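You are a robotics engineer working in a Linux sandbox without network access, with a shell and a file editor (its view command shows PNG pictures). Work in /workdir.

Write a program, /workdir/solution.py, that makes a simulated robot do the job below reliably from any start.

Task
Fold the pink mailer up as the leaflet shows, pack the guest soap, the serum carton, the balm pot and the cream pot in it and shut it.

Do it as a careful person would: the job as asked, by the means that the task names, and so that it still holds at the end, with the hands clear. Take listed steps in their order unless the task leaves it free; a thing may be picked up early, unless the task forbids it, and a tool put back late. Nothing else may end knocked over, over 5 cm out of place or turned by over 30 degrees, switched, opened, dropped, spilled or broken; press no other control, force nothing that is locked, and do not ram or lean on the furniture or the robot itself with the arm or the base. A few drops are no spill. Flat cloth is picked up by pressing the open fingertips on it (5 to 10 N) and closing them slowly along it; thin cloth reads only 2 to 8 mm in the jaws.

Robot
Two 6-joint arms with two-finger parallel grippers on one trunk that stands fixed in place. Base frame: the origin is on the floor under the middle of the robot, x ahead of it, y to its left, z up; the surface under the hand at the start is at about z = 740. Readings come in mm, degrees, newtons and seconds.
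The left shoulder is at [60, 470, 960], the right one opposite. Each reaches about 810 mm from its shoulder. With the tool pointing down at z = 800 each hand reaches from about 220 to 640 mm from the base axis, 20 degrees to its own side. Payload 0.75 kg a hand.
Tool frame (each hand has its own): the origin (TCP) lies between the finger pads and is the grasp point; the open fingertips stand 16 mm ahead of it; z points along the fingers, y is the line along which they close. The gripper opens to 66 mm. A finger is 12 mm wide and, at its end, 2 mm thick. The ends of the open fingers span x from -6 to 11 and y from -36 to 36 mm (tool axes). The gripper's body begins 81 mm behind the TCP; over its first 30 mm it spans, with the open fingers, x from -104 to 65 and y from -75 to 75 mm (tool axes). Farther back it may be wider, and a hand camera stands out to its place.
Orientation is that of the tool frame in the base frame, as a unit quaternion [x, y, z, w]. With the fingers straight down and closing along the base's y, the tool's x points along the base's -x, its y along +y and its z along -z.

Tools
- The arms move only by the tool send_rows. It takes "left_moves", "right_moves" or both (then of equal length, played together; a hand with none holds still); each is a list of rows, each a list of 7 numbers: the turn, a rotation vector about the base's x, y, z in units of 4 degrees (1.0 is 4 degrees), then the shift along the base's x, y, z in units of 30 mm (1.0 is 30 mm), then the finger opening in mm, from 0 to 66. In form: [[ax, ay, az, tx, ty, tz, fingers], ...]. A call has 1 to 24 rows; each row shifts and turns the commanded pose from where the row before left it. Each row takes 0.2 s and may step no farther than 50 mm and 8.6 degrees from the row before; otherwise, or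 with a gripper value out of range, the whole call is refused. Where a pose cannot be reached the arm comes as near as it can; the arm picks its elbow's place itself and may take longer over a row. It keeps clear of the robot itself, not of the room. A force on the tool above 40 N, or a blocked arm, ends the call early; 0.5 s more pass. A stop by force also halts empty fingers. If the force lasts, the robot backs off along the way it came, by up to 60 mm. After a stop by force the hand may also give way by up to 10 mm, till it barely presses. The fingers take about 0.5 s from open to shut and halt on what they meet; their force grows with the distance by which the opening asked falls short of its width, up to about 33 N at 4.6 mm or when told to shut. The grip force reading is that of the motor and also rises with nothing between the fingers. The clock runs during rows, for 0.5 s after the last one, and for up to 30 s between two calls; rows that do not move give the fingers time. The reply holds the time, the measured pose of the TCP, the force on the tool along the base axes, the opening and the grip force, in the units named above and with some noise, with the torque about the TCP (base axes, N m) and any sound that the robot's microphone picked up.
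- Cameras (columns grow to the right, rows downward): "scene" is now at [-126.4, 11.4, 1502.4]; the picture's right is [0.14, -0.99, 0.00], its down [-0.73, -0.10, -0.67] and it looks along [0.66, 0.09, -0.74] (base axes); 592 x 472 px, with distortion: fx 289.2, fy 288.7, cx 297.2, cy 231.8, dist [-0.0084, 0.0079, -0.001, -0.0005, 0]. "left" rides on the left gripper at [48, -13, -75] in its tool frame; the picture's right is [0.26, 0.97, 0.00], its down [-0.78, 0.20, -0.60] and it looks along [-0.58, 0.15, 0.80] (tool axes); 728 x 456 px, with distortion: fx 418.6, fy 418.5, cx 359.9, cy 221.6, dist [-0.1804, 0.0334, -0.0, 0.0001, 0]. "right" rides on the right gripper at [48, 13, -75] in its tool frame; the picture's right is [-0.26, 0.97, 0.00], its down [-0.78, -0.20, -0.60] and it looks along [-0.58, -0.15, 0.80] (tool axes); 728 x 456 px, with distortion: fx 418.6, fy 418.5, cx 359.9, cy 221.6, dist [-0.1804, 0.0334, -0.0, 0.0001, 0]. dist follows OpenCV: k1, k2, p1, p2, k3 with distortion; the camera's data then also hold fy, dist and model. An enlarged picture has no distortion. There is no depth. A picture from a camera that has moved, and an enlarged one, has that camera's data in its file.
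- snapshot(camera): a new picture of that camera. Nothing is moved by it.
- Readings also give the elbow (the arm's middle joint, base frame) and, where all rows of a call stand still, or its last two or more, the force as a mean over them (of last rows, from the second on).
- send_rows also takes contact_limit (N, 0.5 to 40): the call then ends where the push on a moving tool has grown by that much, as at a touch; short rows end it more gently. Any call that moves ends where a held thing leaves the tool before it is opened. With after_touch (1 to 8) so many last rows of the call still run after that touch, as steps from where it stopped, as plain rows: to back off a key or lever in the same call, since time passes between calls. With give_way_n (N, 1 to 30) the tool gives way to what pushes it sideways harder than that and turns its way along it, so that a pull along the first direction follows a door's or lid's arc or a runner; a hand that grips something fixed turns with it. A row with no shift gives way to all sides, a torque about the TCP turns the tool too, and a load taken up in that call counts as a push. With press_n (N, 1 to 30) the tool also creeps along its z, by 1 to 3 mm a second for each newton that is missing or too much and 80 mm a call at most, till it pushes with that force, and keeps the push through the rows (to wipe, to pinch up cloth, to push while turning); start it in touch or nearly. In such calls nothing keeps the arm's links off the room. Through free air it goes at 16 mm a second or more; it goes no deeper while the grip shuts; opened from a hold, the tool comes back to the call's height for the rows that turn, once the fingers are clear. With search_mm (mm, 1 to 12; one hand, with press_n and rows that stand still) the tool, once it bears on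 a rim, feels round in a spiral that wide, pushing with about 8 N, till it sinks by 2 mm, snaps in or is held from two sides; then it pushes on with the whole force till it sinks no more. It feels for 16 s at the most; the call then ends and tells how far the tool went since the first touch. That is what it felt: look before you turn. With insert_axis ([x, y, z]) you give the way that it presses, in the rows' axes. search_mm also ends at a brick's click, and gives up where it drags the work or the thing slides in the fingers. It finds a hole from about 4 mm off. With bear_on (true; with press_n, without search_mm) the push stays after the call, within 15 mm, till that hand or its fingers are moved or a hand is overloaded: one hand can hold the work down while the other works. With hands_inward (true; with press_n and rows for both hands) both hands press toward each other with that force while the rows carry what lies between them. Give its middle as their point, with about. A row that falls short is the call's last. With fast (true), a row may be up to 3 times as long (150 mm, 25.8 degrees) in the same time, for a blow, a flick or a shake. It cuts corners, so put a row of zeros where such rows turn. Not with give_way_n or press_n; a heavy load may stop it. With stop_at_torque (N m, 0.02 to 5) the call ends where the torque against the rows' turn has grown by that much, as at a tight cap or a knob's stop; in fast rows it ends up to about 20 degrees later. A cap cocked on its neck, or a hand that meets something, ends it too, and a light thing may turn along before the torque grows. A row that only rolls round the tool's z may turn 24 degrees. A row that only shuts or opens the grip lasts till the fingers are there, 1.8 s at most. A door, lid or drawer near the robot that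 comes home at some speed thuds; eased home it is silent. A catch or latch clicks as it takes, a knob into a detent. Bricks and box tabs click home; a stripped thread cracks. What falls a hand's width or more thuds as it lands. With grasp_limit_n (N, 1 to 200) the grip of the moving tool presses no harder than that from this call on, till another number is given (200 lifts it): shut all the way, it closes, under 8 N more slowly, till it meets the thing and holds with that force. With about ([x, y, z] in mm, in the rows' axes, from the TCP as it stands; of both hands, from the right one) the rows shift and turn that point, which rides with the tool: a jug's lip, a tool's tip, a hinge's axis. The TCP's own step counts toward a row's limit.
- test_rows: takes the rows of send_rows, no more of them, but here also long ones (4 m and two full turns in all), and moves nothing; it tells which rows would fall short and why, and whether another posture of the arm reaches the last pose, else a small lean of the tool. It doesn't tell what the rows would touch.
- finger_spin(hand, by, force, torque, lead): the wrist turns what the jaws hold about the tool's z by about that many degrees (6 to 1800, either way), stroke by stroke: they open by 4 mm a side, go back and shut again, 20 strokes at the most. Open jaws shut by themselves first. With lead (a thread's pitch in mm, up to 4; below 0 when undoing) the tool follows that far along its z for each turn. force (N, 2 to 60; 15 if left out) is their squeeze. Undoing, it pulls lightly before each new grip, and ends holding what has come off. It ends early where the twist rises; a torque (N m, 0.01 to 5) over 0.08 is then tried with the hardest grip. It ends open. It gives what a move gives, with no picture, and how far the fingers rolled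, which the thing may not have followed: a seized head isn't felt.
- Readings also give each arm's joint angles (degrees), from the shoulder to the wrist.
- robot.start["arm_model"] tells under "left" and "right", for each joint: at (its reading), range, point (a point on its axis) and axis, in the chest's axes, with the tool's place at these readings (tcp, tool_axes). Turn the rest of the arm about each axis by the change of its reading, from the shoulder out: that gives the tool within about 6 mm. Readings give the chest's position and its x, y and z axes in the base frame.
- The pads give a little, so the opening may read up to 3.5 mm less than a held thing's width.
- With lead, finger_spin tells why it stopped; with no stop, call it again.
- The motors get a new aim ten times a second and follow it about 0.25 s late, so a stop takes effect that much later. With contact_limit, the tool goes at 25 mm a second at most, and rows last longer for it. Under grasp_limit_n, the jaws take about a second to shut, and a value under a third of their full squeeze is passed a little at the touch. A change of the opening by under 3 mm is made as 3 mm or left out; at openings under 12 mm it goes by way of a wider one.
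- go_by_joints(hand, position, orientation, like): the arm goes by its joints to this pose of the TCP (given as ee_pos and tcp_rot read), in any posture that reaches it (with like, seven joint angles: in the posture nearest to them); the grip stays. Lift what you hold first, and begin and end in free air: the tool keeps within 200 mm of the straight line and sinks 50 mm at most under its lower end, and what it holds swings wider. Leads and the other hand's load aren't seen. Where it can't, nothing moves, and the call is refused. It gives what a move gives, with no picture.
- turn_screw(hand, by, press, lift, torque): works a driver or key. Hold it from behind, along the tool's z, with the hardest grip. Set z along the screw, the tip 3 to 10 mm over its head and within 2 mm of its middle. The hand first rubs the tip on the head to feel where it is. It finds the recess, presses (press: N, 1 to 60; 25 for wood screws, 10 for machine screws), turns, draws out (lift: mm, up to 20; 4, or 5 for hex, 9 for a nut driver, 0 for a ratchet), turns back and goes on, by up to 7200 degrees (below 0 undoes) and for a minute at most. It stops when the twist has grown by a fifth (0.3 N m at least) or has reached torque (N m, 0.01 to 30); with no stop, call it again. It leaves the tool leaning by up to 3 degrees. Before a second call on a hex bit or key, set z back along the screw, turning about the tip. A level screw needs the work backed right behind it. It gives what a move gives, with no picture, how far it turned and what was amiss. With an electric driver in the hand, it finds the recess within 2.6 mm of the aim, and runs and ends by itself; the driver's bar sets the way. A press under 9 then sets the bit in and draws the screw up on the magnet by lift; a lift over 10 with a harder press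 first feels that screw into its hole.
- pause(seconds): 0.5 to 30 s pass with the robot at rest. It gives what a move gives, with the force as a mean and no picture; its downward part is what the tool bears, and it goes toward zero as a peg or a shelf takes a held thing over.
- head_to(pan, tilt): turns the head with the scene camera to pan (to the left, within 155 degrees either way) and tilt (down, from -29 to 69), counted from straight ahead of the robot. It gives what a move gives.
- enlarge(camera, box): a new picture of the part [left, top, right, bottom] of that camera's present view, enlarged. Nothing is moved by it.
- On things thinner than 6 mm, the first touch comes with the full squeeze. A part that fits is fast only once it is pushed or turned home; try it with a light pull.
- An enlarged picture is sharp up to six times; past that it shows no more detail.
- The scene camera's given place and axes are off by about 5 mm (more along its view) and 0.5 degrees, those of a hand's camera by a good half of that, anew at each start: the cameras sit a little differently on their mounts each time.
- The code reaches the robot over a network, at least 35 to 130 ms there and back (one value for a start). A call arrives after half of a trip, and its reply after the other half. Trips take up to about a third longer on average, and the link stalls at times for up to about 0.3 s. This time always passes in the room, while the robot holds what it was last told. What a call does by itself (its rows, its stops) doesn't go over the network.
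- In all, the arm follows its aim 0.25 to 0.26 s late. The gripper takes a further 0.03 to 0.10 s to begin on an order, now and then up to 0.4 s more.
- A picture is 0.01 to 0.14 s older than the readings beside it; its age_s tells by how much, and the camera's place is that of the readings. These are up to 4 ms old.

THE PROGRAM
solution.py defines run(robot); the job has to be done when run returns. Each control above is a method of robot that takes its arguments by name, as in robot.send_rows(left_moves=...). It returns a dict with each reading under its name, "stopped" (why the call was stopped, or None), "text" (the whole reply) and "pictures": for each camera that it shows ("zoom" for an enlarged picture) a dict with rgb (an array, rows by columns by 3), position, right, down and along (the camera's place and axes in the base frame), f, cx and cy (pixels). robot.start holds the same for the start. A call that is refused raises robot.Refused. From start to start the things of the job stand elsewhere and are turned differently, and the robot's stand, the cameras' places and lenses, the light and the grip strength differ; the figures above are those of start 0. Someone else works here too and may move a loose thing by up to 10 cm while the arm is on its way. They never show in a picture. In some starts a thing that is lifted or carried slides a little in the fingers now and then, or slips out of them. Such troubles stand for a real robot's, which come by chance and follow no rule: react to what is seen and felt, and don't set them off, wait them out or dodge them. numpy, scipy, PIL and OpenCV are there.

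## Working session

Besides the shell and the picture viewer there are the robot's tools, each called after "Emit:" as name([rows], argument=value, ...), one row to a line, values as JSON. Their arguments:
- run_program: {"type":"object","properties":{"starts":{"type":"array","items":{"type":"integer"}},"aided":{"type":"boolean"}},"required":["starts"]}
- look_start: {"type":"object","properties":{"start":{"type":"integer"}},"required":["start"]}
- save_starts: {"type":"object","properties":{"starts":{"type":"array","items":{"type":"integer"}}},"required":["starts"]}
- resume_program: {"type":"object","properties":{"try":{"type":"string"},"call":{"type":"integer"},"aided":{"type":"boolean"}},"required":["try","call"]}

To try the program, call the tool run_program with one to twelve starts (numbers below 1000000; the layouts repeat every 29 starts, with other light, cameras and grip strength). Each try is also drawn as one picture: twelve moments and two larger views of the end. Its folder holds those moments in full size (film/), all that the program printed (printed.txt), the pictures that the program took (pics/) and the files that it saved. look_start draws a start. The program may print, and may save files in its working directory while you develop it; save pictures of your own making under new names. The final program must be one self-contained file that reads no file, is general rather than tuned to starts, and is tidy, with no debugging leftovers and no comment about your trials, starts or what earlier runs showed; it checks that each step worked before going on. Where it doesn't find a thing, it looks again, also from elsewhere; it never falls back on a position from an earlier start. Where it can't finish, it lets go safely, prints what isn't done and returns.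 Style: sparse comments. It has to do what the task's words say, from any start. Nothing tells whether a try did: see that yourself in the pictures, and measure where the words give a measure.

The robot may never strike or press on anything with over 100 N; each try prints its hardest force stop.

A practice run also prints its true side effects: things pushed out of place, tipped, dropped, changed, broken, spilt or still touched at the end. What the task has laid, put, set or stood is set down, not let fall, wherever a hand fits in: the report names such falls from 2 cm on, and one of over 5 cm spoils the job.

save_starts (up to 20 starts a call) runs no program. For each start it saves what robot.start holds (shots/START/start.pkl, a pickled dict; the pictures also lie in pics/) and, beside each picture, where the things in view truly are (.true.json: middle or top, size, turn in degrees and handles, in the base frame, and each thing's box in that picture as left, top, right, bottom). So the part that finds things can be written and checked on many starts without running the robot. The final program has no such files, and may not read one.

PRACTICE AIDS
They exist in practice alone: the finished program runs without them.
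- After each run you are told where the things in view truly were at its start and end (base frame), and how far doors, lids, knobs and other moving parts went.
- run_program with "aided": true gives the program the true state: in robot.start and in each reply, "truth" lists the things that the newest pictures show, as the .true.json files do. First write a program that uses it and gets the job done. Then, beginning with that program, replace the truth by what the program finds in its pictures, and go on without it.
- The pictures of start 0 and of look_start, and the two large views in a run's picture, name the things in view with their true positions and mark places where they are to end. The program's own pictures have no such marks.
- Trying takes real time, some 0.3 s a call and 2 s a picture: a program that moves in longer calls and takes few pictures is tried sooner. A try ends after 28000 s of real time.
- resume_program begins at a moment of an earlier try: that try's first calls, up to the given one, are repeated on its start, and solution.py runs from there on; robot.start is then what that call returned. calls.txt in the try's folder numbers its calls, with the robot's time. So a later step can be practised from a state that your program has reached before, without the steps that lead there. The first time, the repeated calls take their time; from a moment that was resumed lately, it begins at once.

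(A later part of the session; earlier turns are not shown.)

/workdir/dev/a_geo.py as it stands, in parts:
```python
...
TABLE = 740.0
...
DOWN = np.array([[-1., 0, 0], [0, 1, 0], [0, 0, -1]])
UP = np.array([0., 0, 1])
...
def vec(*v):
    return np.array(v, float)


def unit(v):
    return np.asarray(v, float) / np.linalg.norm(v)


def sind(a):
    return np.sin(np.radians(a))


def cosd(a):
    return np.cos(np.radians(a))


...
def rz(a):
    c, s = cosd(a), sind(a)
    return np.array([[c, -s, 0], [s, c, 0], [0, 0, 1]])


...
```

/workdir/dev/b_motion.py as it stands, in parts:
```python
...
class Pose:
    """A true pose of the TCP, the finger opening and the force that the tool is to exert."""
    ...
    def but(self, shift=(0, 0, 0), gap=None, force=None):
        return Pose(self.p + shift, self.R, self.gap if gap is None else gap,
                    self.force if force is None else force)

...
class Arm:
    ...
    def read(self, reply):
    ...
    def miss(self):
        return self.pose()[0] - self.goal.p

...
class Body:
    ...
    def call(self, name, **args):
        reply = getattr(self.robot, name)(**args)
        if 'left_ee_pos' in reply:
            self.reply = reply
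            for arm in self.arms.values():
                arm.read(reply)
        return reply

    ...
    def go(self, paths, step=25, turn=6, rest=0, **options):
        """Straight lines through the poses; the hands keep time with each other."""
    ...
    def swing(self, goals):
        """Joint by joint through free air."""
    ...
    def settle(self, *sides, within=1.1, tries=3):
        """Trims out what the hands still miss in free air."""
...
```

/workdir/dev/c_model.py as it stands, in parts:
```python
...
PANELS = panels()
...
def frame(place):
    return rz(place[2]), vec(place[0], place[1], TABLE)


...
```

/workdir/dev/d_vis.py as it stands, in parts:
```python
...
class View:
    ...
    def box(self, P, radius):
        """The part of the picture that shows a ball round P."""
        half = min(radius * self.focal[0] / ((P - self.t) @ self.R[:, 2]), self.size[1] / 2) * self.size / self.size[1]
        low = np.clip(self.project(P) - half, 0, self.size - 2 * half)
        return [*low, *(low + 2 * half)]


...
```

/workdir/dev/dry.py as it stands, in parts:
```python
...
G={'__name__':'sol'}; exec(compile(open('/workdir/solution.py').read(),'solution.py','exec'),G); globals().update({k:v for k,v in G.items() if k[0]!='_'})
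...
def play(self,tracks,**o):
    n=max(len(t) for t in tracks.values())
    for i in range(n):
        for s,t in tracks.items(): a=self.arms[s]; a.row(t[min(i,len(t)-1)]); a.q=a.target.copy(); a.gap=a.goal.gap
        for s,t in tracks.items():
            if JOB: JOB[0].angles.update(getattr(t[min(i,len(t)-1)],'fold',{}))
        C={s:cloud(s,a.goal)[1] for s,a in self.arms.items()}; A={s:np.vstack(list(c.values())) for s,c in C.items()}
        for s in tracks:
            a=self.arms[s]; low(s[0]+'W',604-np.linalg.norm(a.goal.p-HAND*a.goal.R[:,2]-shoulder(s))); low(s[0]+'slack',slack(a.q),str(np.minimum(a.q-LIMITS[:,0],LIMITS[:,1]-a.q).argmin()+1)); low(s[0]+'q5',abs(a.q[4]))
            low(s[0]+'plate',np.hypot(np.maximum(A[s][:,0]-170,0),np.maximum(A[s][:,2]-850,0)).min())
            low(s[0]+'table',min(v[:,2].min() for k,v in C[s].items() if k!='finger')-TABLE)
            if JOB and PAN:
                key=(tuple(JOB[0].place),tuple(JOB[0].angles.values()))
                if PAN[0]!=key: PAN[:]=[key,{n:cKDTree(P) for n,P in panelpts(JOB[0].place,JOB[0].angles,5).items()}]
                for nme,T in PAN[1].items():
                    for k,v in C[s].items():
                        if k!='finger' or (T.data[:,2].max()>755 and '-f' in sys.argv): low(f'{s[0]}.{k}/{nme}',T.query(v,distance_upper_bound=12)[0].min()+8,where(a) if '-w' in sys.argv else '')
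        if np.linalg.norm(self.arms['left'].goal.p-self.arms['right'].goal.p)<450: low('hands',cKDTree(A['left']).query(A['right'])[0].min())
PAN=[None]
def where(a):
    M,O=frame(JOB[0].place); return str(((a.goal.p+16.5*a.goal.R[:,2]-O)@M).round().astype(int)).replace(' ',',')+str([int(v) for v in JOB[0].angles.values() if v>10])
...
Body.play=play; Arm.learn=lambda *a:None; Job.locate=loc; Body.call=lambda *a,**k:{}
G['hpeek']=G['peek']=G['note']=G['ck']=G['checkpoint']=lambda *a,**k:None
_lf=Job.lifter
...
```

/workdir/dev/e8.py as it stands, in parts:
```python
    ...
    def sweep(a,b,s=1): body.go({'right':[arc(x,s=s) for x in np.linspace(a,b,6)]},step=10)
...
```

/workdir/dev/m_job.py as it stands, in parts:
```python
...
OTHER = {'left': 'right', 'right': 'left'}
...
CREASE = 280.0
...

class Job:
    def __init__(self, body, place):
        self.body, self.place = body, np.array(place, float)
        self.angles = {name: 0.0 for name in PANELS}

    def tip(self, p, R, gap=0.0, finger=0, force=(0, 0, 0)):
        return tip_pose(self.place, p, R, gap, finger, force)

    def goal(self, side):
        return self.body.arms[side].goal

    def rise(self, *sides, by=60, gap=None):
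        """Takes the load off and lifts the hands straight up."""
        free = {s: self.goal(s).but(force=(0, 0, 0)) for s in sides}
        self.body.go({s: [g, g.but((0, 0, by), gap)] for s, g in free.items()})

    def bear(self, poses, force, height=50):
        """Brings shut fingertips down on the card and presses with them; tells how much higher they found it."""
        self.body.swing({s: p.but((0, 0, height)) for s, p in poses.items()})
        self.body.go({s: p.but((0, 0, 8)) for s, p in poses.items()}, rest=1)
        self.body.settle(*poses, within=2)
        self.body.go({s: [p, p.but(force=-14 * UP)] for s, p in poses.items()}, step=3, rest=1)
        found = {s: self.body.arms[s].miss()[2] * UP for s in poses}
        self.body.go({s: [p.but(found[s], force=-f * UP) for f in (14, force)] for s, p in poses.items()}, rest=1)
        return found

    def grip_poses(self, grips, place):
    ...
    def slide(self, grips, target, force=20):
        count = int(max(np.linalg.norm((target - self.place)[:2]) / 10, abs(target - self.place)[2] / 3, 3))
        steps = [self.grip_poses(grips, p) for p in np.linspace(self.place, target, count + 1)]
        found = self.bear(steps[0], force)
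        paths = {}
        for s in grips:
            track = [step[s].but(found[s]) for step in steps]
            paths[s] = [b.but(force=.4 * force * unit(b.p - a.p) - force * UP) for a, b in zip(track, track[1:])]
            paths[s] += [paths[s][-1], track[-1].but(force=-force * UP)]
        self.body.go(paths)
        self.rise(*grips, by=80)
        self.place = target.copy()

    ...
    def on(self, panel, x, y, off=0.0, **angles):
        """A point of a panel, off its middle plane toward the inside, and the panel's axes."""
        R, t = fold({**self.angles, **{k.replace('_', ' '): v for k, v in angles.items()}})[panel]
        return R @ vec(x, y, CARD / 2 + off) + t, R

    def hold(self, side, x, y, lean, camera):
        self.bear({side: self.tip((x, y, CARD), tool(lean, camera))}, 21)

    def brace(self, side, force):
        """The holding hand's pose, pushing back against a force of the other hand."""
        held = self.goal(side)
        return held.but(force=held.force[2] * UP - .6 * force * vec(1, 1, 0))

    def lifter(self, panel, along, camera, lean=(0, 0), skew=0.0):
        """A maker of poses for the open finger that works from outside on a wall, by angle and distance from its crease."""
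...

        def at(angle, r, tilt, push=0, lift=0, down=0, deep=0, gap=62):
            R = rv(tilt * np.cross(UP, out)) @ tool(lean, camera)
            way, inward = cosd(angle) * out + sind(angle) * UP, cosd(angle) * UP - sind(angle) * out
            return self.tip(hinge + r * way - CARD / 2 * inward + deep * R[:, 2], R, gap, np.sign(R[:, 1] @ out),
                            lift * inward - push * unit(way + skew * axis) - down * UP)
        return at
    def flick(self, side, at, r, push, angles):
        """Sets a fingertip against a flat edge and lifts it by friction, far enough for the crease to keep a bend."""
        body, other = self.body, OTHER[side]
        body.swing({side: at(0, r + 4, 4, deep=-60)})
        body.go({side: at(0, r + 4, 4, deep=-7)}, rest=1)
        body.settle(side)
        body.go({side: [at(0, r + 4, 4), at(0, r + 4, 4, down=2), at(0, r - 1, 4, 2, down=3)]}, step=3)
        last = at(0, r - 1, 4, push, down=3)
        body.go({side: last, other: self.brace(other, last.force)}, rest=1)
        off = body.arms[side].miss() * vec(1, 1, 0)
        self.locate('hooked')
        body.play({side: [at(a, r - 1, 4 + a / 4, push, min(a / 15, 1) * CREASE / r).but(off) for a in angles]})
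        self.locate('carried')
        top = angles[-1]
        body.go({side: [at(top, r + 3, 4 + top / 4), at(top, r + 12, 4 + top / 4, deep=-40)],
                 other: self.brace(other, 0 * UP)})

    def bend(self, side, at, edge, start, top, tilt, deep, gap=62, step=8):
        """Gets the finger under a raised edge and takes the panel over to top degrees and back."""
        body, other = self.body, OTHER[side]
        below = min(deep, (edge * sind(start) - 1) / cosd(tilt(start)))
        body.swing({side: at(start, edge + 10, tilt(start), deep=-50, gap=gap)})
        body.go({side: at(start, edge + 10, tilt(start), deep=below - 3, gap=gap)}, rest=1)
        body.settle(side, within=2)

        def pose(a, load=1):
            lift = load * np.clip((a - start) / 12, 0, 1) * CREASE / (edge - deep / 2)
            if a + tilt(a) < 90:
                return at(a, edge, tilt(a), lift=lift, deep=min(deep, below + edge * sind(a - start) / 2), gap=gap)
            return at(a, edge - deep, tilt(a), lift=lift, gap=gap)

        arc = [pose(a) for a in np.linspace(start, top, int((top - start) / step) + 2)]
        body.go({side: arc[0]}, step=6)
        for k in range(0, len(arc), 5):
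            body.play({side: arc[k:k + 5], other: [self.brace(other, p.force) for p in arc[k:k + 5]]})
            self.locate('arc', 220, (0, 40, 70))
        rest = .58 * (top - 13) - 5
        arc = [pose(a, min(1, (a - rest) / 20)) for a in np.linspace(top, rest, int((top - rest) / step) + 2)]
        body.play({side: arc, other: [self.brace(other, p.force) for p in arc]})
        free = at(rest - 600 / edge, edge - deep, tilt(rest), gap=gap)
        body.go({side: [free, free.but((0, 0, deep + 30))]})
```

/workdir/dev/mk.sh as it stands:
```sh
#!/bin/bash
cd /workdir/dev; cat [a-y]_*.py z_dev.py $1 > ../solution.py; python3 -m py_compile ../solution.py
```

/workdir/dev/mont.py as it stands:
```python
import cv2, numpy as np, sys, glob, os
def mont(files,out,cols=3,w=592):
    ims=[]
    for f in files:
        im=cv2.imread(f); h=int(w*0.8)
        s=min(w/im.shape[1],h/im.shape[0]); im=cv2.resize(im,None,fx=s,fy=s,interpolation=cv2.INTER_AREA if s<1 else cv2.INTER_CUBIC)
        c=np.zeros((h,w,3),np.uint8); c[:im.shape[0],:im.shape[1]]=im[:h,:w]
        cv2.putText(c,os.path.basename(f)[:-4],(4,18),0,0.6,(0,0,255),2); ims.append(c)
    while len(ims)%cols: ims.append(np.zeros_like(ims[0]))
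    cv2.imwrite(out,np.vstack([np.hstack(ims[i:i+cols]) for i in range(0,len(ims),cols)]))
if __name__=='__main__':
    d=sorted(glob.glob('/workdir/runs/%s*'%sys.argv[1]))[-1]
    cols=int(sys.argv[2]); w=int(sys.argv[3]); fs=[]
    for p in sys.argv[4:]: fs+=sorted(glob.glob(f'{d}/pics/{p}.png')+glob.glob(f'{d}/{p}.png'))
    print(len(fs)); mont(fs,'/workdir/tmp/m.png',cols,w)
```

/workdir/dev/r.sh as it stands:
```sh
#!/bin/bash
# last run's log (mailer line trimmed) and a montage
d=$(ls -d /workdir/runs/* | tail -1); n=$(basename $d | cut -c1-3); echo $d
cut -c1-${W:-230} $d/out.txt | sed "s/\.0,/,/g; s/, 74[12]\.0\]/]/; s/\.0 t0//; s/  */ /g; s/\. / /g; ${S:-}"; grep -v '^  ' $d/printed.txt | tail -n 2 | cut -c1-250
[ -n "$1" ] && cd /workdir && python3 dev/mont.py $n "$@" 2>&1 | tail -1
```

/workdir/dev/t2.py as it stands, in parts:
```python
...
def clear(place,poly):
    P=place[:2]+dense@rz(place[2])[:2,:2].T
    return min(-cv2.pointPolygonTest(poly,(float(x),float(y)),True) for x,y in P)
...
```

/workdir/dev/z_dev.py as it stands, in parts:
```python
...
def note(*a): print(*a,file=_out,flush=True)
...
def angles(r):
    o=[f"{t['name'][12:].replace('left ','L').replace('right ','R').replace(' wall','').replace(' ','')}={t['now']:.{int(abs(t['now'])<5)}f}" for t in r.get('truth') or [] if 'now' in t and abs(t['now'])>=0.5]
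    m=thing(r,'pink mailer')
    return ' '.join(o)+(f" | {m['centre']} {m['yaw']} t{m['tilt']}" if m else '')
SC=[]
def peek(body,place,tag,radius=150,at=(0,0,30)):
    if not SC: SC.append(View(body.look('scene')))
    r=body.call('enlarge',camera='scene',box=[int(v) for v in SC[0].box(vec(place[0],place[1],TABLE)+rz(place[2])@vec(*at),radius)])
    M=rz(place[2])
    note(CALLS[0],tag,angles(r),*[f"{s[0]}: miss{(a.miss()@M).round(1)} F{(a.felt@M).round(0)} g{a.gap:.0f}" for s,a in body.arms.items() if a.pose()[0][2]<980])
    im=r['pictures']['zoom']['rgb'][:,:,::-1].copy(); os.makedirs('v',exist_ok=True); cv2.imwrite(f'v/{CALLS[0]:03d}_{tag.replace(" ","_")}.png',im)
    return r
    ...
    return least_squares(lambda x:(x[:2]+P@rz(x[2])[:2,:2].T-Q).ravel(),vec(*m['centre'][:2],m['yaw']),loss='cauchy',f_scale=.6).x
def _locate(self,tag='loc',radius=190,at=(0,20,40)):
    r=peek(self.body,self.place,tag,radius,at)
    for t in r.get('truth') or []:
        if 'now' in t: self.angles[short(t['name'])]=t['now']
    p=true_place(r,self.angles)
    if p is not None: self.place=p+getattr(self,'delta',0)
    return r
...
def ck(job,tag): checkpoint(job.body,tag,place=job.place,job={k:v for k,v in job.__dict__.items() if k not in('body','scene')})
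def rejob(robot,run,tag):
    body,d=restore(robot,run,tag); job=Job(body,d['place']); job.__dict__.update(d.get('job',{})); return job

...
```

View /workdir/tmp/m.png

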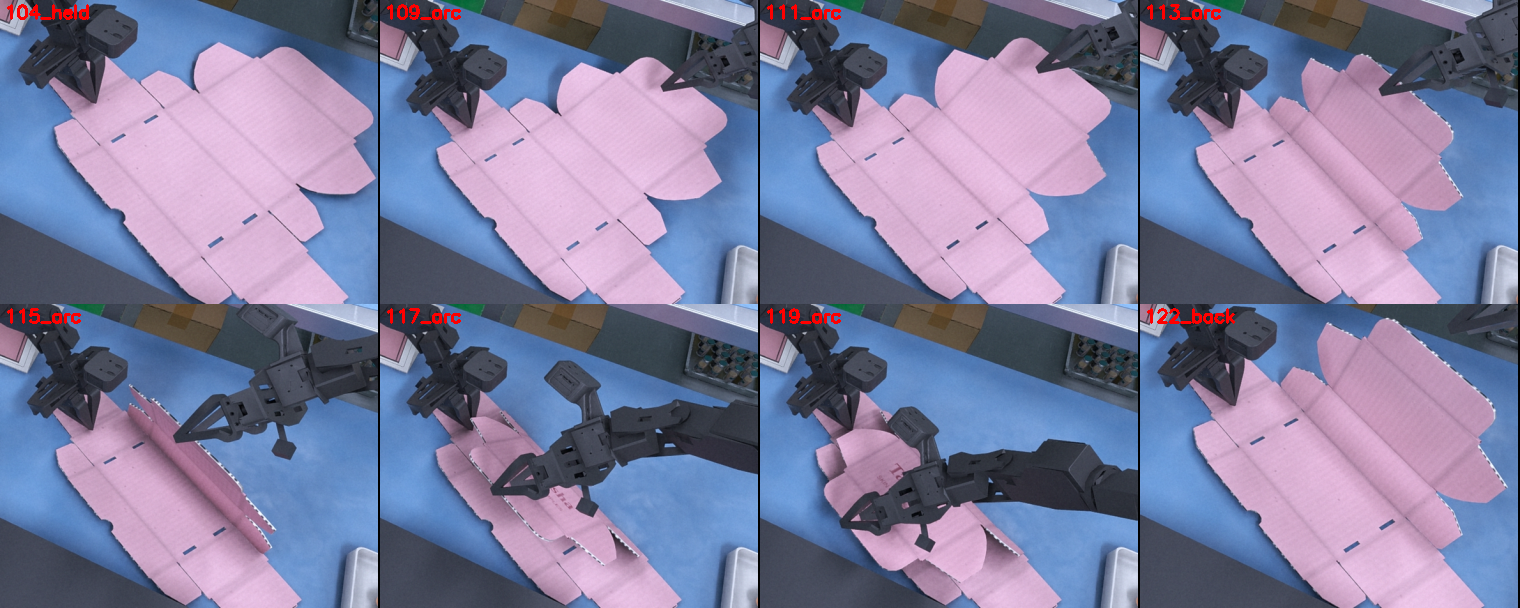

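```bash
cd /workdir/dev
python3 - <<'E'
s=open('m_job.py').read()
s=s.replace("def at(angle, r, tilt, push=0, lift=0, down=0, deep=0, gap=62):","def at(angle, r, tilt, push=0, lift=0, down=0, deep=0, gap=62, finger=1):")
s=s.replace("R, gap, np.sign(R[:, 1] @ out),\n                            lift","R, gap,\n                            finger * np.sign(R[:, 1] @ out), lift")
s=s[:s.index("    def bend(")]+'''    def sweep(self, side, arc, firm=False):
        """Follows an arc while the other hand holds against it; if firm, pushes on till the end is reached."""
        body, other = self.body, OTHER[side]
        body.play({side: arc + arc[-1:], other: [self.brace(other, p.force) for p in arc]})
        for _ in range(3 * firm):
            last = self.goal(side)
            way = unit(last.force)
            short = -body.arms[side].miss() @ way
            if short < 1 or np.linalg.norm(last.force) > 24:
                break
            body.go({side: last.but(force=last.force + min(short, 6) * way)}, rest=1)

    def bend(self, side, at, edge, start, top, tilt, deep, gap, step, firm):
        """Gets the finger under a raised edge and takes the panel over to top degrees and back."""
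        body = self.body
        below = min(deep, (edge * sind(start) - 1) / cosd(tilt(start)))
        body.swing({side: at(start, edge + 10, tilt(start), deep=-50, gap=gap)})
        body.go({side: at(start, edge + 10, tilt(start), deep=below - 3, gap=gap)}, rest=1)
        body.settle(side, within=2)

        def pose(a, load):
            lift = np.clip(load, 0, 1) * CREASE / (edge - deep / 2)
            if a + tilt(a) < 90:
                return at(a, edge, tilt(a), lift=lift, deep=min(deep, below + edge * sind(a - start) / 2), gap=gap)
            return at(a, edge - deep, tilt(a), lift=lift, gap=gap)

        body.go({side: pose(start, 0)}, step=6)
        self.sweep(side, [pose(a, (a - start) / 12) for a in steps(start, top, step)], firm)
        self.locate('top', 220, (0, 40, 70))
        rest = kept(top) - 5
        self.sweep(side, [pose(a, (a - rest) / 40) for a in steps(top, rest, 1.5 * step)])
        free = pose(rest - 400 / edge, 0)
        body.go({side: [free, free.but((0, 0, deep + 30))]})

    def press_back(self, top):
        """Takes the back wall over with the tip of the inner finger, which slides down the lid onto the wall."""
        at, start = self.lifter('back', -55, 0, (20, 0)), self.angles['back']

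        def pose(a, load, r=None):
            r = r or np.interp(a, (95, 128), (100, 48))
            lift = np.clip(load, 0, 1) * CREASE / r * np.interp(a, (138, 165), (1, 2.4))
            return at(a, r, np.interp(a, (80, 130), (44, 15)), lift=lift, gap=66, finger=-1)

        first = pose(start - 12, 0)
        self.body.swing({'right': first.but(frame(self.place)[0] @ vec(40, 70, 40))})
        self.body.go({'right': first})
        self.sweep('right', [pose(a, (a - start) / 12) for a in steps(start - 12, top, 5)], True)
        self.locate('top', 220, (0, 40, 70))
        rest = kept(top) - 8
        self.sweep('right', [pose(a, (a - rest) / 60, 48) for a in steps(top, rest, 8)])
        self.body.go({'right': self.goal('right').but(frame(self.place)[0] @ vec(40, 70, 40))})
'''
s=s.replace("class Job:",'''def steps(first, last, step):
    return np.linspace(first, last, int(abs(last - first) / step) + 2)[1:]


def kept(angle):
    """The bend that a crease keeps from a fold to this angle."""
    return .58 * (angle - 13)


class Job:''')
s=s.replace("steps = [self.grip_poses(grips, p)","stages = [self.grip_poses(grips, p)").replace("self.bear(steps[0], force)","self.bear(stages[0], force)").replace("for step in steps]","for step in stages]")
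open('m_job.py','w').write(s)
s=open('z_dev.py').read()
s=s.replace("def _locate(self,tag='loc',radius=190,at=(0,20,40)):\n    r=peek(self.body,self.place,tag,radius,at)\n","def _locate(self,tag='loc',radius=190,at=(0,20,40)):\n    r=peek(self.body,self.place,tag,radius,at)\n")
s+='''
def look(job,tag,*panels):
    """truth of given panels by narrow zooms"""
    r=job.locate(tag)
    for n in panels:
        if not any('now' in t and short(t['name'])==n for t in r['truth']):
            o=np.array(PANELS[n][3]); c=job.on(n,*(o.min(0)+o.max(0))/2)[0]
            r2=job.body.call('enlarge',camera='scene',box=[int(v) for v in SC[0].box(frame(job.place)[1]+rz(job.place[2])@c,45)])
            for t in r2.get('truth') or []:
                if 'now' in t: job.angles[short(t['name'])]=t['now']
    note('     ',{n:job.angles[n] for n in panels})
'''
open('z_dev.py','w').write(s)
s=open('dry.py').read()
s=s.replace("G['hpeek']=G['peek']","G['look']=lambda job,tag,*p:(job.angles.update({k:v for k,v in G.get('DRY',{}).get(tag,{}).items()}),job.locate(tag))\nG['hpeek']=G['peek']")
open('dry.py','w').write(s)
E
cat > e13.py <<'E'
DRY={'bf':{'back':2,'lid':2},'ff':{'front':9},'front':{'front':87},'b1':{'back':64,'lid':4},'b2':{'back':87,'lid':0}}
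def run(robot):
    job=rejob(robot,'026','work'); body=job.body; L=job.locate; A=job.angles
    job.hold('left',-30,-5,(-12,-26),243); L('held')
    job.flick('right',job.lifter('back',97,0,skew=.35),157.5,7,(1,3,6,10,14,19,24,29)); job.rise('left',by=80); body.swing({'left':Pose(vec(330,100,900),DOWN,62)}); look(job,'bf','back','lid')
    job.hold('right',-8,12,(30,14),200); L('held')
    job.flick('left',job.lifter('front',-22,180),57.8,12,(2,4,8,12,17,23,30)); look(job,'ff','front'); ck(job,'ff')
    job.bend('left',job.lifter('front',-38,180),57.8,A['front'],163,lambda a:25,18,32,8,True); job.rise('right',by=100); look(job,'front','front','back','lid'); ck(job,'front')
    job.hold('left',-142,-15,(-36,-10),190); L('held')
    job.bend('right',job.lifter('back',-10,0,(24,0)),219,A['back']+.7*A['lid'],135,lambda a:np.interp(a,(0,40),(16,30)),24,50,6,False); look(job,'b1','back','lid'); ck(job,'b1')
    job.press_back(163); look(job,'b2','back','lid','front'); ck(job,'b2')
E
./mk.sh e13.py; python3 dry.py -w
```

```text
held | lslack=15#2
hooked | lslack=15#2
carried | 
bf | lslack=15#2
held | 
hooked | lslack=10#2
carried | lslack=11#2
ff | lslack=18#2
top | lslack=12#2 lplate=18 hands=7
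front | lslack=14#2 hands=14
held | lslack=16#2 hands=23
top | rW=23 rslack=6#2 lslack=16#2
b1 | lslack=16#2
FAILED a place is out of reach | 
['run:853', 'press_back:745', 'swing:266']
end | 
```

```bash
cd /workdir/dev; sed -i "s/low('hands',cKDTree(A\['left'\]).query(A\['right'\])\[0\].min())/low('hands',*min((cKDTree(u).query(v)[0].min(),k+'-'+j+(where(self.arms[list(tracks)[0]]) if JOB else '') if '-w' in sys.argv else '') for k,u in C['left'].items() for j,v in C['right'].items()))/" dry.py
sed -i "s/self.lifter('back', -55, 0, (20, 0))/self.lifter('back', -45, 0, (28, 0))/; s/vec(40, 70, 40)/vec(45, 25, 40)/" m_job.py; sed -i "s/job.hold('right',-8,12/job.hold('right',0,12/" e13.py; ./mk.sh e13.py; python3 dry.py -w | tail -n 8
```

```text
top | lslack=12#2 lplate=18 hands=7#d405-rail[-38,,-4,,21][163]
front | lslack=14#2 hands=14#d405-rail[-38,,-7,,29][151]
held | lslack=16#2 hands=24#d405-rail[-57,-53,,77][87]
top | rW=23 rslack=6#2 lslack=16#2
b1 | lslack=16#2
top | rslack=10#2 r.rail/lid=6#[-45,136,,61][87, 56] r.rail/tuck=1#[-45,129,,65][87, 61] lslack=16#2
b2 | rslack=13#2 rtable=23 r.rail/lid=10#[-45,,91,,25][87, 79] lslack=16#2
end | 
```

```bash
cd /workdir/dev; sed -i "s/(a - rest) \/ 60, 48)/(a - rest) \/ 60)/; s/def pose(a, load, r=None):/def pose(a, load):/; s/r = r or np.interp/r = np.interp/" m_job.py; sed -i "s/job.lifter('front',-38,180)/job.lifter('front',-36,0)/; s/job.lifter('front',-22,180)/job.lifter('front',-22,0)/;s/job.hold('right',0,12/job.hold('right',-4,12/" e13.py; ./mk.sh e13.py; python3 dry.py -w | tail -n 12
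```

```text
held | 
hooked | lslack=10#2 hands=22#cube-rail[-22,-82,,,2][]
carried | lslack=11#2 hands=23#cube-rail[-22,-82,,,4][]
ff | lslack=18#2
top | lslack=12#2 lplate=17 hands=11#rail-cube[-36,,-4,,21][163]
front | lslack=14#2 hands=16#rail-cube[-36,,-7,,29][151]
held | lslack=16#2
top | rW=23 rslack=6#2 lslack=16#2
b1 | lslack=16#2
top | rslack=10#2 r.rail/lid=6#[-45,136,,61][87, 56] r.rail/tuck=1#[-45,129,,65][87, 61] lslack=16#2
b2 | rslack=18#2 lslack=16#2
end | 
```

```bash
cd /workdir/dev; sed -i "s/job.hold('right',-4,12,(30,14),200/job.hold('right',-4,12,(34,16),180/" e13.py; ./mk.sh e13.py; python3 dry.py -w | tail -n 12 | head -7
```

```text
held | rtable=20
hooked | lslack=10#2 rtable=20
carried | lslack=11#2 hands=24#finger-rail[-22,-76,,35][]
ff | lslack=18#2 rtable=20 hands=25#finger-rail[-22,-77,,36][]
top | lslack=12#2 lplate=17 hands=3#cube-rail[-36,,-4,,21][163] rtable=20
front | lslack=14#2 rtable=20 hands=7#cube-rail[-36,,-7,,29][151]
held | lslack=16#2
```

Emit:
resume_program(try="026_start24", call=64, aided=true)

```text
start 24: the program crashed; ended at 209 s after 58 calls; force stops 1, the hardest at 44 N; side effects: none; picture: runs/041_start24/film.png
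truly, at the start (base frame, mm): pink mailer middle [257.0, -28.0, 741.0], turned -62.0 degrees; guest soap middle [352.0, 307.0, 758.0], turned 2.0 degrees; pink mailer inside top [261.0, -26.0, 743.0], turned -62.0 degrees; serum carton middle [441.0, 403.0, 759.0], turned -7.0 degrees; balm pot middle [445.0, 307.0, 757.0], turned 8.0 degrees; cream pot middle [351.0, 403.0, 759.0], turned -14.0 degrees; pink mailer back wall middle [333.0, 13.0, 741.0], turned to -0.0 degrees (shut 90.0, open 0.0); pink mailer left back ear middle [277.0, 113.0, 741.0], turned to 0.0 degrees (shut 90.0, open 0.0); pink mailer left outer wall middle [199.0, 80.0, 741.0], turned to -0.0 degrees (shut 90.0, open 0.0); pink mailer lid middle [406.0, 53.0, 741.0], turned to -0.0 degrees (shut 90.0, open 0.0); pink mailer front wall middle [183.0, -69.0, 741.0], turned to 0.0 degrees (shut 90.0, open 0.0); pink mailer left lid wing middle [358.0, 144.0, 741.0], turned to 0.0 degrees (shut 90.0, open 0.0); pink mailer right back ear middle [386.0, -89.0, 741.0], turned to 0.0 degrees (shut 90.0, open 0.0); pink mailer right outer wall middle [316.0, -136.0, 741.0], turned to -0.0 degrees (shut 90.0, open 0.0); pink mailer right lid wing middle [456.0, -38.0, 741.0], turned to 0.0 degrees (shut 90.0, open 0.0); pink mailer right wall top middle [331.0, -164.0, 741.0], turned to 0.0 degrees (shut 90.0, open 0.0)
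truly, at the end (base frame, mm): pink mailer middle [369.0, -33.0, 744.0], turned -163.0 degrees; guest soap middle [352.0, 307.0, 758.0], turned 2.0 degrees; pink mailer inside top [370.0, -37.0, 745.0], turned -163.0 degrees; serum carton middle [441.0, 403.0, 759.0], turned -7.0 degrees; balm pot middle [445.0, 307.0, 757.0], turned 8.0 degrees; cream pot middle [351.0, 403.0, 759.0], turned -14.0 degrees; pink mailer left front ear middle [457.0, 62.0, 776.0], turned to -28.3 degrees (shut 90.0, open 0.0); pink mailer left outer wall middle [486.0, 3.0, 745.0], turned to 0.8 degrees (shut 90.0, open 0.0); pink mailer left inner wall middle [547.0, 22.0, 746.0], turned to 0.0 degrees (shut 90.0, open 0.0); pink mailer front wall middle [353.0, 18.0, 775.0], turned to 93.5 degrees (shut 90.0, open 0.0); pink mailer left back ear middle [503.0, -80.0, 742.0], turned to 1.3 degrees (shut 90.0, open 0.0); pink mailer back wall middle [394.0, -115.0, 742.0], turned to 3.1 degrees (shut 90.0, open 0.0); pink mailer lid middle [419.0, -195.0, 742.0], turned to -0.6 degrees (shut 90.0, open 0.0); pink mailer right back ear middle [284.0, -147.0, 742.0], turned to 0.0 degrees (shut 90.0, open 0.0); pink mailer right lid wing middle [320.0, -226.0, 742.0], turned to 0.8 degrees (shut 90.0, open 0.0); pink mailer left lid wing middle [518.0, -166.0, 742.0], turned to 0.1 degrees (shut 90.0, open 0.0)
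truly, parts that move: pink mailer back wall turns from 90 (shut) to 0 (open) degrees: -0 at the start, -0 to 20 on the way, 3.1 at the end; pink mailer left back ear turns from 90 (shut) to 0 (open) degrees: 0 at the start, 0 to 1.4 on the way, 1.3 at the end; pink mailer left outer wall turns from 90 (shut) to 0 (open) degrees: -0 at the start, -0 to 0.9 on the way, 0.8 at the end; pink mailer lid turns from 90 (shut) to 0 (open) degrees: -0 at the start, -0.6 to 13.9 on the way, -0.6 at the end; pink mailer front wall turns from 90 (shut) to 0 (open) degrees: 0 at the start, 0 to 159.3 on the way, 93.5 at the end; pink mailer left lid wing turns from 90 (shut) to 0 (open) degrees: 0 at the start, 0 to 0.1 on the way, 0.1 at the end; pink mailer right back ear turns from 90 (shut) to 0 (open) degrees: 0 at the start, 0 to 0 on the way, 0 at the end; pink mailer right outer wall turns from 90 (shut) to 0 (open) degrees: -0 at the start, -0 to 0.2 on the way, 0.2 at the end
Traceback (most recent call last):
  File "solution.py", line 851, in run
    job.hold('left',-142,-15,(-36,-10),190); L('held')
    ~~~~~~~~^^^^^^^^^^^^^^^^^^^^^^^^^^^^^^^
  File "solution.py", line 664, in hold
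    self.bear({side: self.tip((x, y, CARD), tool(lean, camera))}, 21)
    ~~~~~~~~~^^^^^^^^^^^^^^^^^^^^^^^^^^^^^^^^^^^^^^^^^^^^^^^^^^^^^^^^
  File "solution.py", line 612, in bear
    self.body.settle(*poses, within=2)
    ~~~~~~~~~~~~~~~~^^^^^^^^^^^^^^^^^^
  File "solution.py", line 289, in settle
    self.play({arm.side: [arm.goal] * 2 for arm in off})
    ~~~~~~~~~^^^^^^^^^^^^^^^^^^^^^^^^^^^^^^^^^^^^^^^^^^^
  File "solution.py", line 247, in play
    raise Failed(reply['stopped'] or [l for l in reply['text'].split('\n') if 'out of reach' in l][0])
<run_path>.Failed: stopped in row 2 (left hand): the force on the tool passed its limit at 44 N (the readings are from after the stop); the commanded pose is now the measured one
```

```bash
cd /workdir; dev/r.sh 4 380 'v/*top*' 'v/*front*' 'v/*b1*' 'v/*b2*' 'v/*ff*'
```

```text
/workdir/runs/041_start24
73 held | [383, -114] -120 l: miss[ 1.2 0 -0.2] F[ 4 7 18.] g0
78 hooked | [383, -113] -120 l: miss[ 0.9 -0.4 -0.3] F[ 0 -2 14.] g0 r: miss[-0.6 -0.6 -0.3] F[2 7 5.] g63
80 carried Rlidwing=4.5 back=20 lid=14 | [381, -112] -120 l: miss[ 0.3 -1.3 -0.1] F[-1 -3 14.] g0 r: miss[ 1.4 -4 -0.9] F[ 4 5 -1.] g63
84 bf Rlidwing=0.9 back=3.1 | [381, -112] -120 l: miss[-0.7 0.3 -0.5] F[ 1 2 -0.] g62 r: miss[ 1.1 -0.3 1.4] F[ 0 -0 -2.] g62
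 {'back': 3.1, 'lid': -0.4}
91 held back=3.1 | [381, -112] -120 l: miss[-0.8 0.2 -0.5] F[2 3 0.] g62 r: miss[-0.7 0.2 0.1] F[-4 1 19.] g0
98 hooked front=3.2 back=3.3 lid=-0.5 | [382, -113] -121 l: miss[-0.9 0.2 2.2] F[ -1 -15 -1.] g64 r: miss[0.6 0.7 0 ] F[-0 11 18.] g0
100 carried front=27 back=3.3 lid=-0.5 | [382, -113] -121 l: miss[-0.6 -2.4 -3.7] F[ 3 -9 -0.] g64 r: miss[0.8 0.6 0 ] F[ 0 11 20.] g0
102 ff back=3.3 front=8 lid=-0.5 | [382, -113] -121 l: miss[0.3 1.1 1.5] F[ 3 3 -1.] g62 r: miss[-0.5 0.5 0.1] F[ 4 -2 16.] g0
 {'front': 7.8}
== checkpoint ff call 102
112 top front=159 Lfrontear=-72 back=3.4 Rfrontear=-72 lid=-0.6 | [384, -114] -121 l: miss[2.4 1.3 1.4] F[ 4 0 16.] g30 r: miss[-0.3 2 -0.2] F[ 5 -1 17.] g0
116 front front=87 Lfrontear=-34 back=3.4 Rfrontear=-34 | [385, -113, 745.0] -121.0 t3 l: miss[ 0.3 -0.5 0.6] F[-1 0 -1.] g32 r: miss[-0.5 3 -0.4] F[ 1 -0 -1.] g0
 {'front': 87.3, 'back': 3.4, 'lid': -0.5}
== checkpoint front call 117
Traceback (most recent call last):
<run_path>.Failed: stopped in row 2 (left hand): the force on the tool passed its limit at 44 N (the readings are from after the stop); the commanded pose is now the measured one
3
```

View /workdir/tmp/m.png

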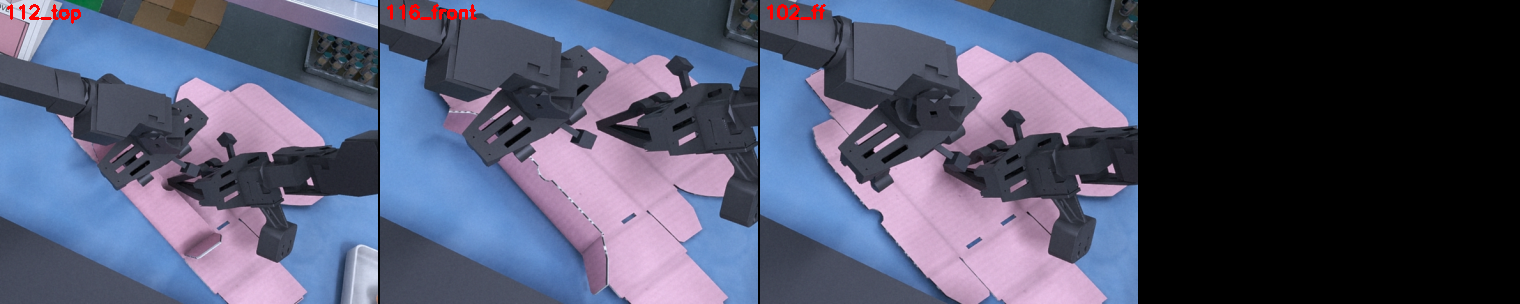

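```bash
cd /workdir/dev
python3 - <<'E'
s=open('m_job.py').read()
s=s.replace('''    def bear(self, poses, force, height=50):
        """Brings shut fingertips down on the card and presses with them; tells how much higher they found it."""
        self.body.swing({s: p.but((0, 0, height)) for s, p in poses.items()})
''','''    def travel(self, poses, height=110):
        """Takes the hands up, across and to straight above the poses."""
        def raised(p):
            return p.but(max(0, TABLE + height - p.p[2]) * UP, force=0 * UP)
        low = {s: raised(self.goal(s)) for s in poses if self.goal(s).p[2] < TABLE + height - 5}
        if low:
            self.body.go(low)
        self.body.swing({s: raised(p) for s, p in poses.items()})

    def bear(self, poses, force):
        """Brings shut fingertips down on the card and presses with them; tells how much higher they found it."""
        self.travel(poses)
''')
s=s.replace("body.swing({side: at(0, r + 4, 4, deep=-60)})","self.travel({side: at(0, r + 4, 4)})")
s=s.replace("""        body.swing({side: at(start, edge + 10, tilt(start), deep=-50, gap=gap)})
        body.go({side: at(start, edge + 10, tilt(start), deep=below - 3, gap=gap)}, rest=1)
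""","""        before = at(start, edge + 10, tilt(start), deep=below - 3, gap=gap)
        self.travel({side: before})
        body.go({side: before}, rest=1)
""")
s=s.replace("self.body.swing({'right': first.but(frame(self.place)[0] @ vec(45, 25, 40))})","self.travel({'right': first.but(frame(self.place)[0] @ vec(45, 25, 40))})")
open('m_job.py','w').write(s)
s=open('dry.py').read()
s=s.replace("(T.data[:,2].max()>755 and '-f' in sys.argv)","(T.data[:,2].max()>755 and ('-f' in sys.argv or SW))")
s=s.replace("PAN=[None]\n","""PAN=[None]; SW=[]
_sw=Body.swing
def sw(self,g): SW.append(1); _sw(self,g); SW.clear()
Body.swing=sw
""")
open('dry.py','w').write(s)
E
cat > e13.py <<'E'
DRY={'ff':{'front':9},'front':{'front':87,'left front ear':-34,'right front ear':-34},'b1':{'back':64,'lid':4},'b2':{'back':87,'lid':0}}
def run(robot):
    job=rejob(robot,'041','front'); body=job.body; L=job.locate; A=job.angles
    job.hold('left',-142,-15,(-36,-10),190); look(job,'held','back','lid')
    job.bend('right',job.lifter('back',-10,0,(24,0)),219,A['back']+.7*A['lid'],135,lambda a:np.interp(a,(0,40),(16,30)),24,50,6,False); look(job,'b1','back','lid'); ck(job,'b1')
    job.press_back(160); look(job,'b2','back','lid','front'); ck(job,'b2')
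E
./mk.sh e13.py; python3 dry.py -w
```

```text
held | lslack=15#2
top | rW=22 rslack=6#2 lslack=15#2
b1 | lslack=15#2
top | rslack=10#2 r.rail/lid=6#[-45,136,,61][87, 56] r.finger/tuck=1#[,-8,152,157][87, 64] r.rail/tuck=1#[-45,129,,66][87, 61] lslack=15#2
b2 | rslack=18#2 lslack=15#2
end | 
```

Emit:
resume_program(try="041_start24", call=117, aided=true)

```text
start 24: the program crashed; ended at 238 s after 23 calls; force stops 0; side effects: gift box left side is still touched; picture: runs/042_start24/film.png
truly, at the start (base frame, mm): pink mailer middle [257.0, -28.0, 741.0], turned -62.0 degrees; guest soap middle [352.0, 307.0, 758.0], turned 2.0 degrees; pink mailer inside top [261.0, -26.0, 743.0], turned -62.0 degrees; serum carton middle [441.0, 403.0, 759.0], turned -7.0 degrees; balm pot middle [445.0, 307.0, 757.0], turned 8.0 degrees; cream pot middle [351.0, 403.0, 759.0], turned -14.0 degrees; pink mailer back wall middle [333.0, 13.0, 741.0], turned to -0.0 degrees (shut 90.0, open 0.0); pink mailer left back ear middle [277.0, 113.0, 741.0], turned to 0.0 degrees (shut 90.0, open 0.0); pink mailer left outer wall middle [199.0, 80.0, 741.0], turned to -0.0 degrees (shut 90.0, open 0.0); pink mailer lid middle [406.0, 53.0, 741.0], turned to -0.0 degrees (shut 90.0, open 0.0); pink mailer front wall middle [183.0, -69.0, 741.0], turned to 0.0 degrees (shut 90.0, open 0.0); pink mailer left lid wing middle [358.0, 144.0, 741.0], turned to 0.0 degrees (shut 90.0, open 0.0); pink mailer right back ear middle [386.0, -89.0, 741.0], turned to 0.0 degrees (shut 90.0, open 0.0); pink mailer right outer wall middle [316.0, -136.0, 741.0], turned to -0.0 degrees (shut 90.0, open 0.0); pink mailer right lid wing middle [456.0, -38.0, 741.0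], turned to 0.0 degrees (shut 90.0, open 0.0); pink mailer right wall top middle [331.0, -164.0, 741.0], turned to 0.0 degrees (shut 90.0, open 0.0)
truly, at the end (base frame, mm): pink mailer middle [383.0, -110.0, 742.0], turned -121.0 degrees; guest soap middle [352.0, 307.0, 758.0], turned 2.0 degrees; pink mailer inside top [387.0, -112.0, 743.0], turned -121.0 degrees; serum carton middle [441.0, 403.0, 759.0], turned -7.0 degrees; balm pot middle [445.0, 307.0, 757.0], turned 8.0 degrees; cream pot middle [351.0, 403.0, 759.0], turned -14.0 degrees; pink mailer left wall top middle [462.0, 23.0, 742.0], turned to 0.4 degrees (shut 90.0, open 0.0); pink mailer left outer wall middle [446.0, -5.0, 741.0], turned to -0.0 degrees (shut 90.0, open 0.0); pink mailer tuck flap middle [530.0, -197.0, 897.0], turned to -1.3 degrees (shut 90.0, open 0.0); pink mailer left inner wall middle [479.0, 51.0, 742.0], turned to 0.0 degrees (shut 90.0, open 0.0); pink mailer lid middle [490.0, -173.0, 832.0], turned to 2.1 degrees (shut 90.0, open 0.0); pink mailer left front ear middle [378.0, 22.0, 768.0], turned to -34.0 degrees (shut 90.0, open 0.0); pink mailer left back ear middle [505.0, -49.0, 763.0], turned to 0.1 degrees (shut 90.0, open 0.0); pink mailer left lid wing middle [543.0, -85.0, 833.0], turned to 0.1 degrees (shut 90.0, open 0.0); pink mailer right lid wing middle [437.0, -262.0, 833.0], turned to 0.8 degrees (shut 90.0, open 0.0); pink mailer back wall middle [447.0, -148.0, 765.0], turned to 52.3 degrees (shut 90.0, open 0.0)
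truly, parts that move: pink mailer back wall turns from 90 (shut) to 0 (open) degrees: -0 at the start, -0 to 60.7 on the way, 52.3 at the end; pink mailer left back ear turns from 90 (shut) to 0 (open) degrees: 0 at the start, 0 to 0.1 on the way, 0.1 at the end; pink mailer left outer wall turns from 90 (shut) to 0 (open) degrees: -0 at the start, -0.1 to 0.2 on the way, -0 at the end; pink mailer lid turns from 90 (shut) to 0 (open) degrees: -0 at the start, -0.6 to 13.9 on the way, 2.1 at the end; pink mailer front wall turns from 90 (shut) to 0 (open) degrees: 0 at the start, 0 to 159.3 on the way, 87.3 at the end; pink mailer left lid wing turns from 90 (shut) to 0 (open) degrees: 0 at the start, 0 to 0.1 on the way, 0.1 at the end; pink mailer right back ear turns from 90 (shut) to 0 (open) degrees: 0 at the start, 0 to 0 on the way, 0 at the end; pink mailer right outer wall turns from 90 (shut) to 0 (open) degrees: -0 at the start, -0 to 0.2 on the way, 0.2 at the end
Traceback (most recent call last):
  File "solution.py", line 858, in run
    job.press_back(160); look(job,'b2','back','lid','front'); ck(job,'b2')
    ~~~~~~~~~~~~~~^^^^^
  File "solution.py", line 757, in press_back
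    self.sweep('right', [pose(a, (a - start) / 12) for a in steps(start - 12, top, 5)], True)
    ~~~~~~~~~~^^^^^^^^^^^^^^^^^^^^^^^^^^^^^^^^^^^^^^^^^^^^^^^^^^^^^^^^^^^^^^^^^^^^^^^^^^^^^^^
  File "solution.py", line 713, in sweep
    body.play({side: arc + arc[-1:], other: [self.brace(other, p.force) for p in arc]})
    ~~~~~~~~~^^^^^^^^^^^^^^^^^^^^^^^^^^^^^^^^^^^^^^^^^^^^^^^^^^^^^^^^^^^^^^^^^^^^^^^^^^
  File "solution.py", line 247, in play
    raise Failed(reply['stopped'] or [l for l in reply['text'].split('\n') if 'out of reach' in l][0])
<run_path>.Failed: stopped in row 8 (right hand): the arm was blocked (hand on something outside); the commanded pose is now the measured one
```

```bash
cd /workdir; dev/r.sh 3 480 'v/*'
```

```text
/workdir/runs/042_start24
124 held Lfrontear=-34 front=87 back=3.4 Rfrontear=-34 | [385, -113] -121 l: miss[-0.9 1.5 -0.1] F[ 4 5 18.] g0 r: miss[-0.6 3 0 ] F[ 0 -0 -2.] g0
 {'back': 3.4, 'lid': -0.5}
134 top tuckflap=3.0 Lfrontear=-34 lid=10 front=87 Rlidwing=0.8 | [384, -112] -121 l: miss[-1.2 1 -0.2] F[ 1 3 16.] g0 r: miss[ 1.5 -3.7 -1.2] F[-1 0 2.] g50
137 b1 Lfrontear=-34 tuckflap=1.5 lid=2.2 front=87 back=61 | [384, -112] -121 l: miss[-1.2 1 -0.3] F[ 0 5 20.] g0
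 {'back': 60.7, 'lid': 2.2}
== checkpoint b1 call 137
Traceback (most recent call last):
<run_path>.Failed: stopped in row 8 (right hand): the arm was blocked (hand on something outside); the commanded pose is now the measured one
3
```

View /workdir/tmp/m.png

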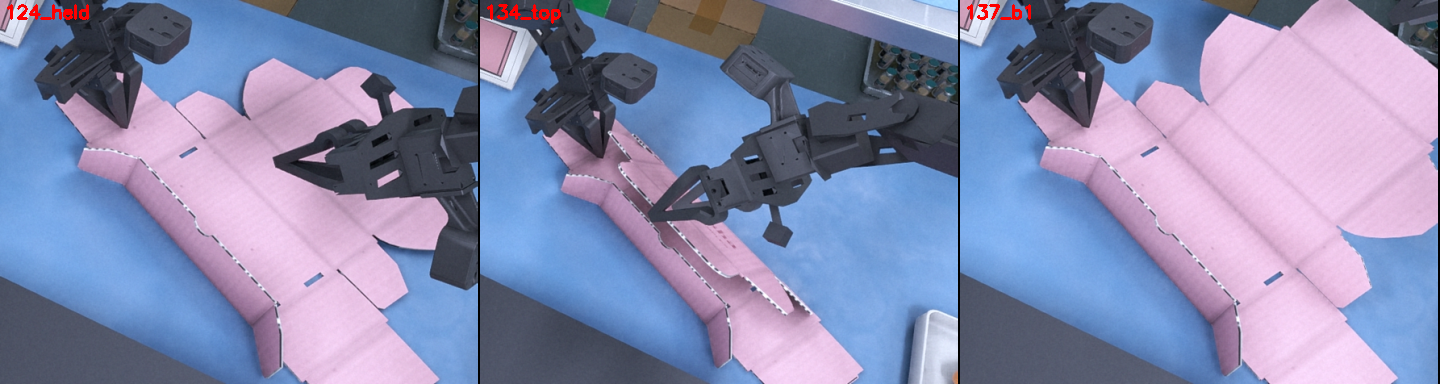

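```bash
cd /workdir; ls runs/042_start24/film; tail -n 5 runs/042_start24/calls.txt
```

```text
00_124s.png
01_131s.png
02_140s.png
03_148s.png
04_159s.png
05_169s.png
06_190s.png
07_205s.png
08_211s.png
09_222s.png
10_234s.png
11_238s.png
136 232.2 s send_rows
137 232.3 s enlarge
138 234.2 s send_rows
139 235.4 s send_rows
140 237.5 s send_rows
```

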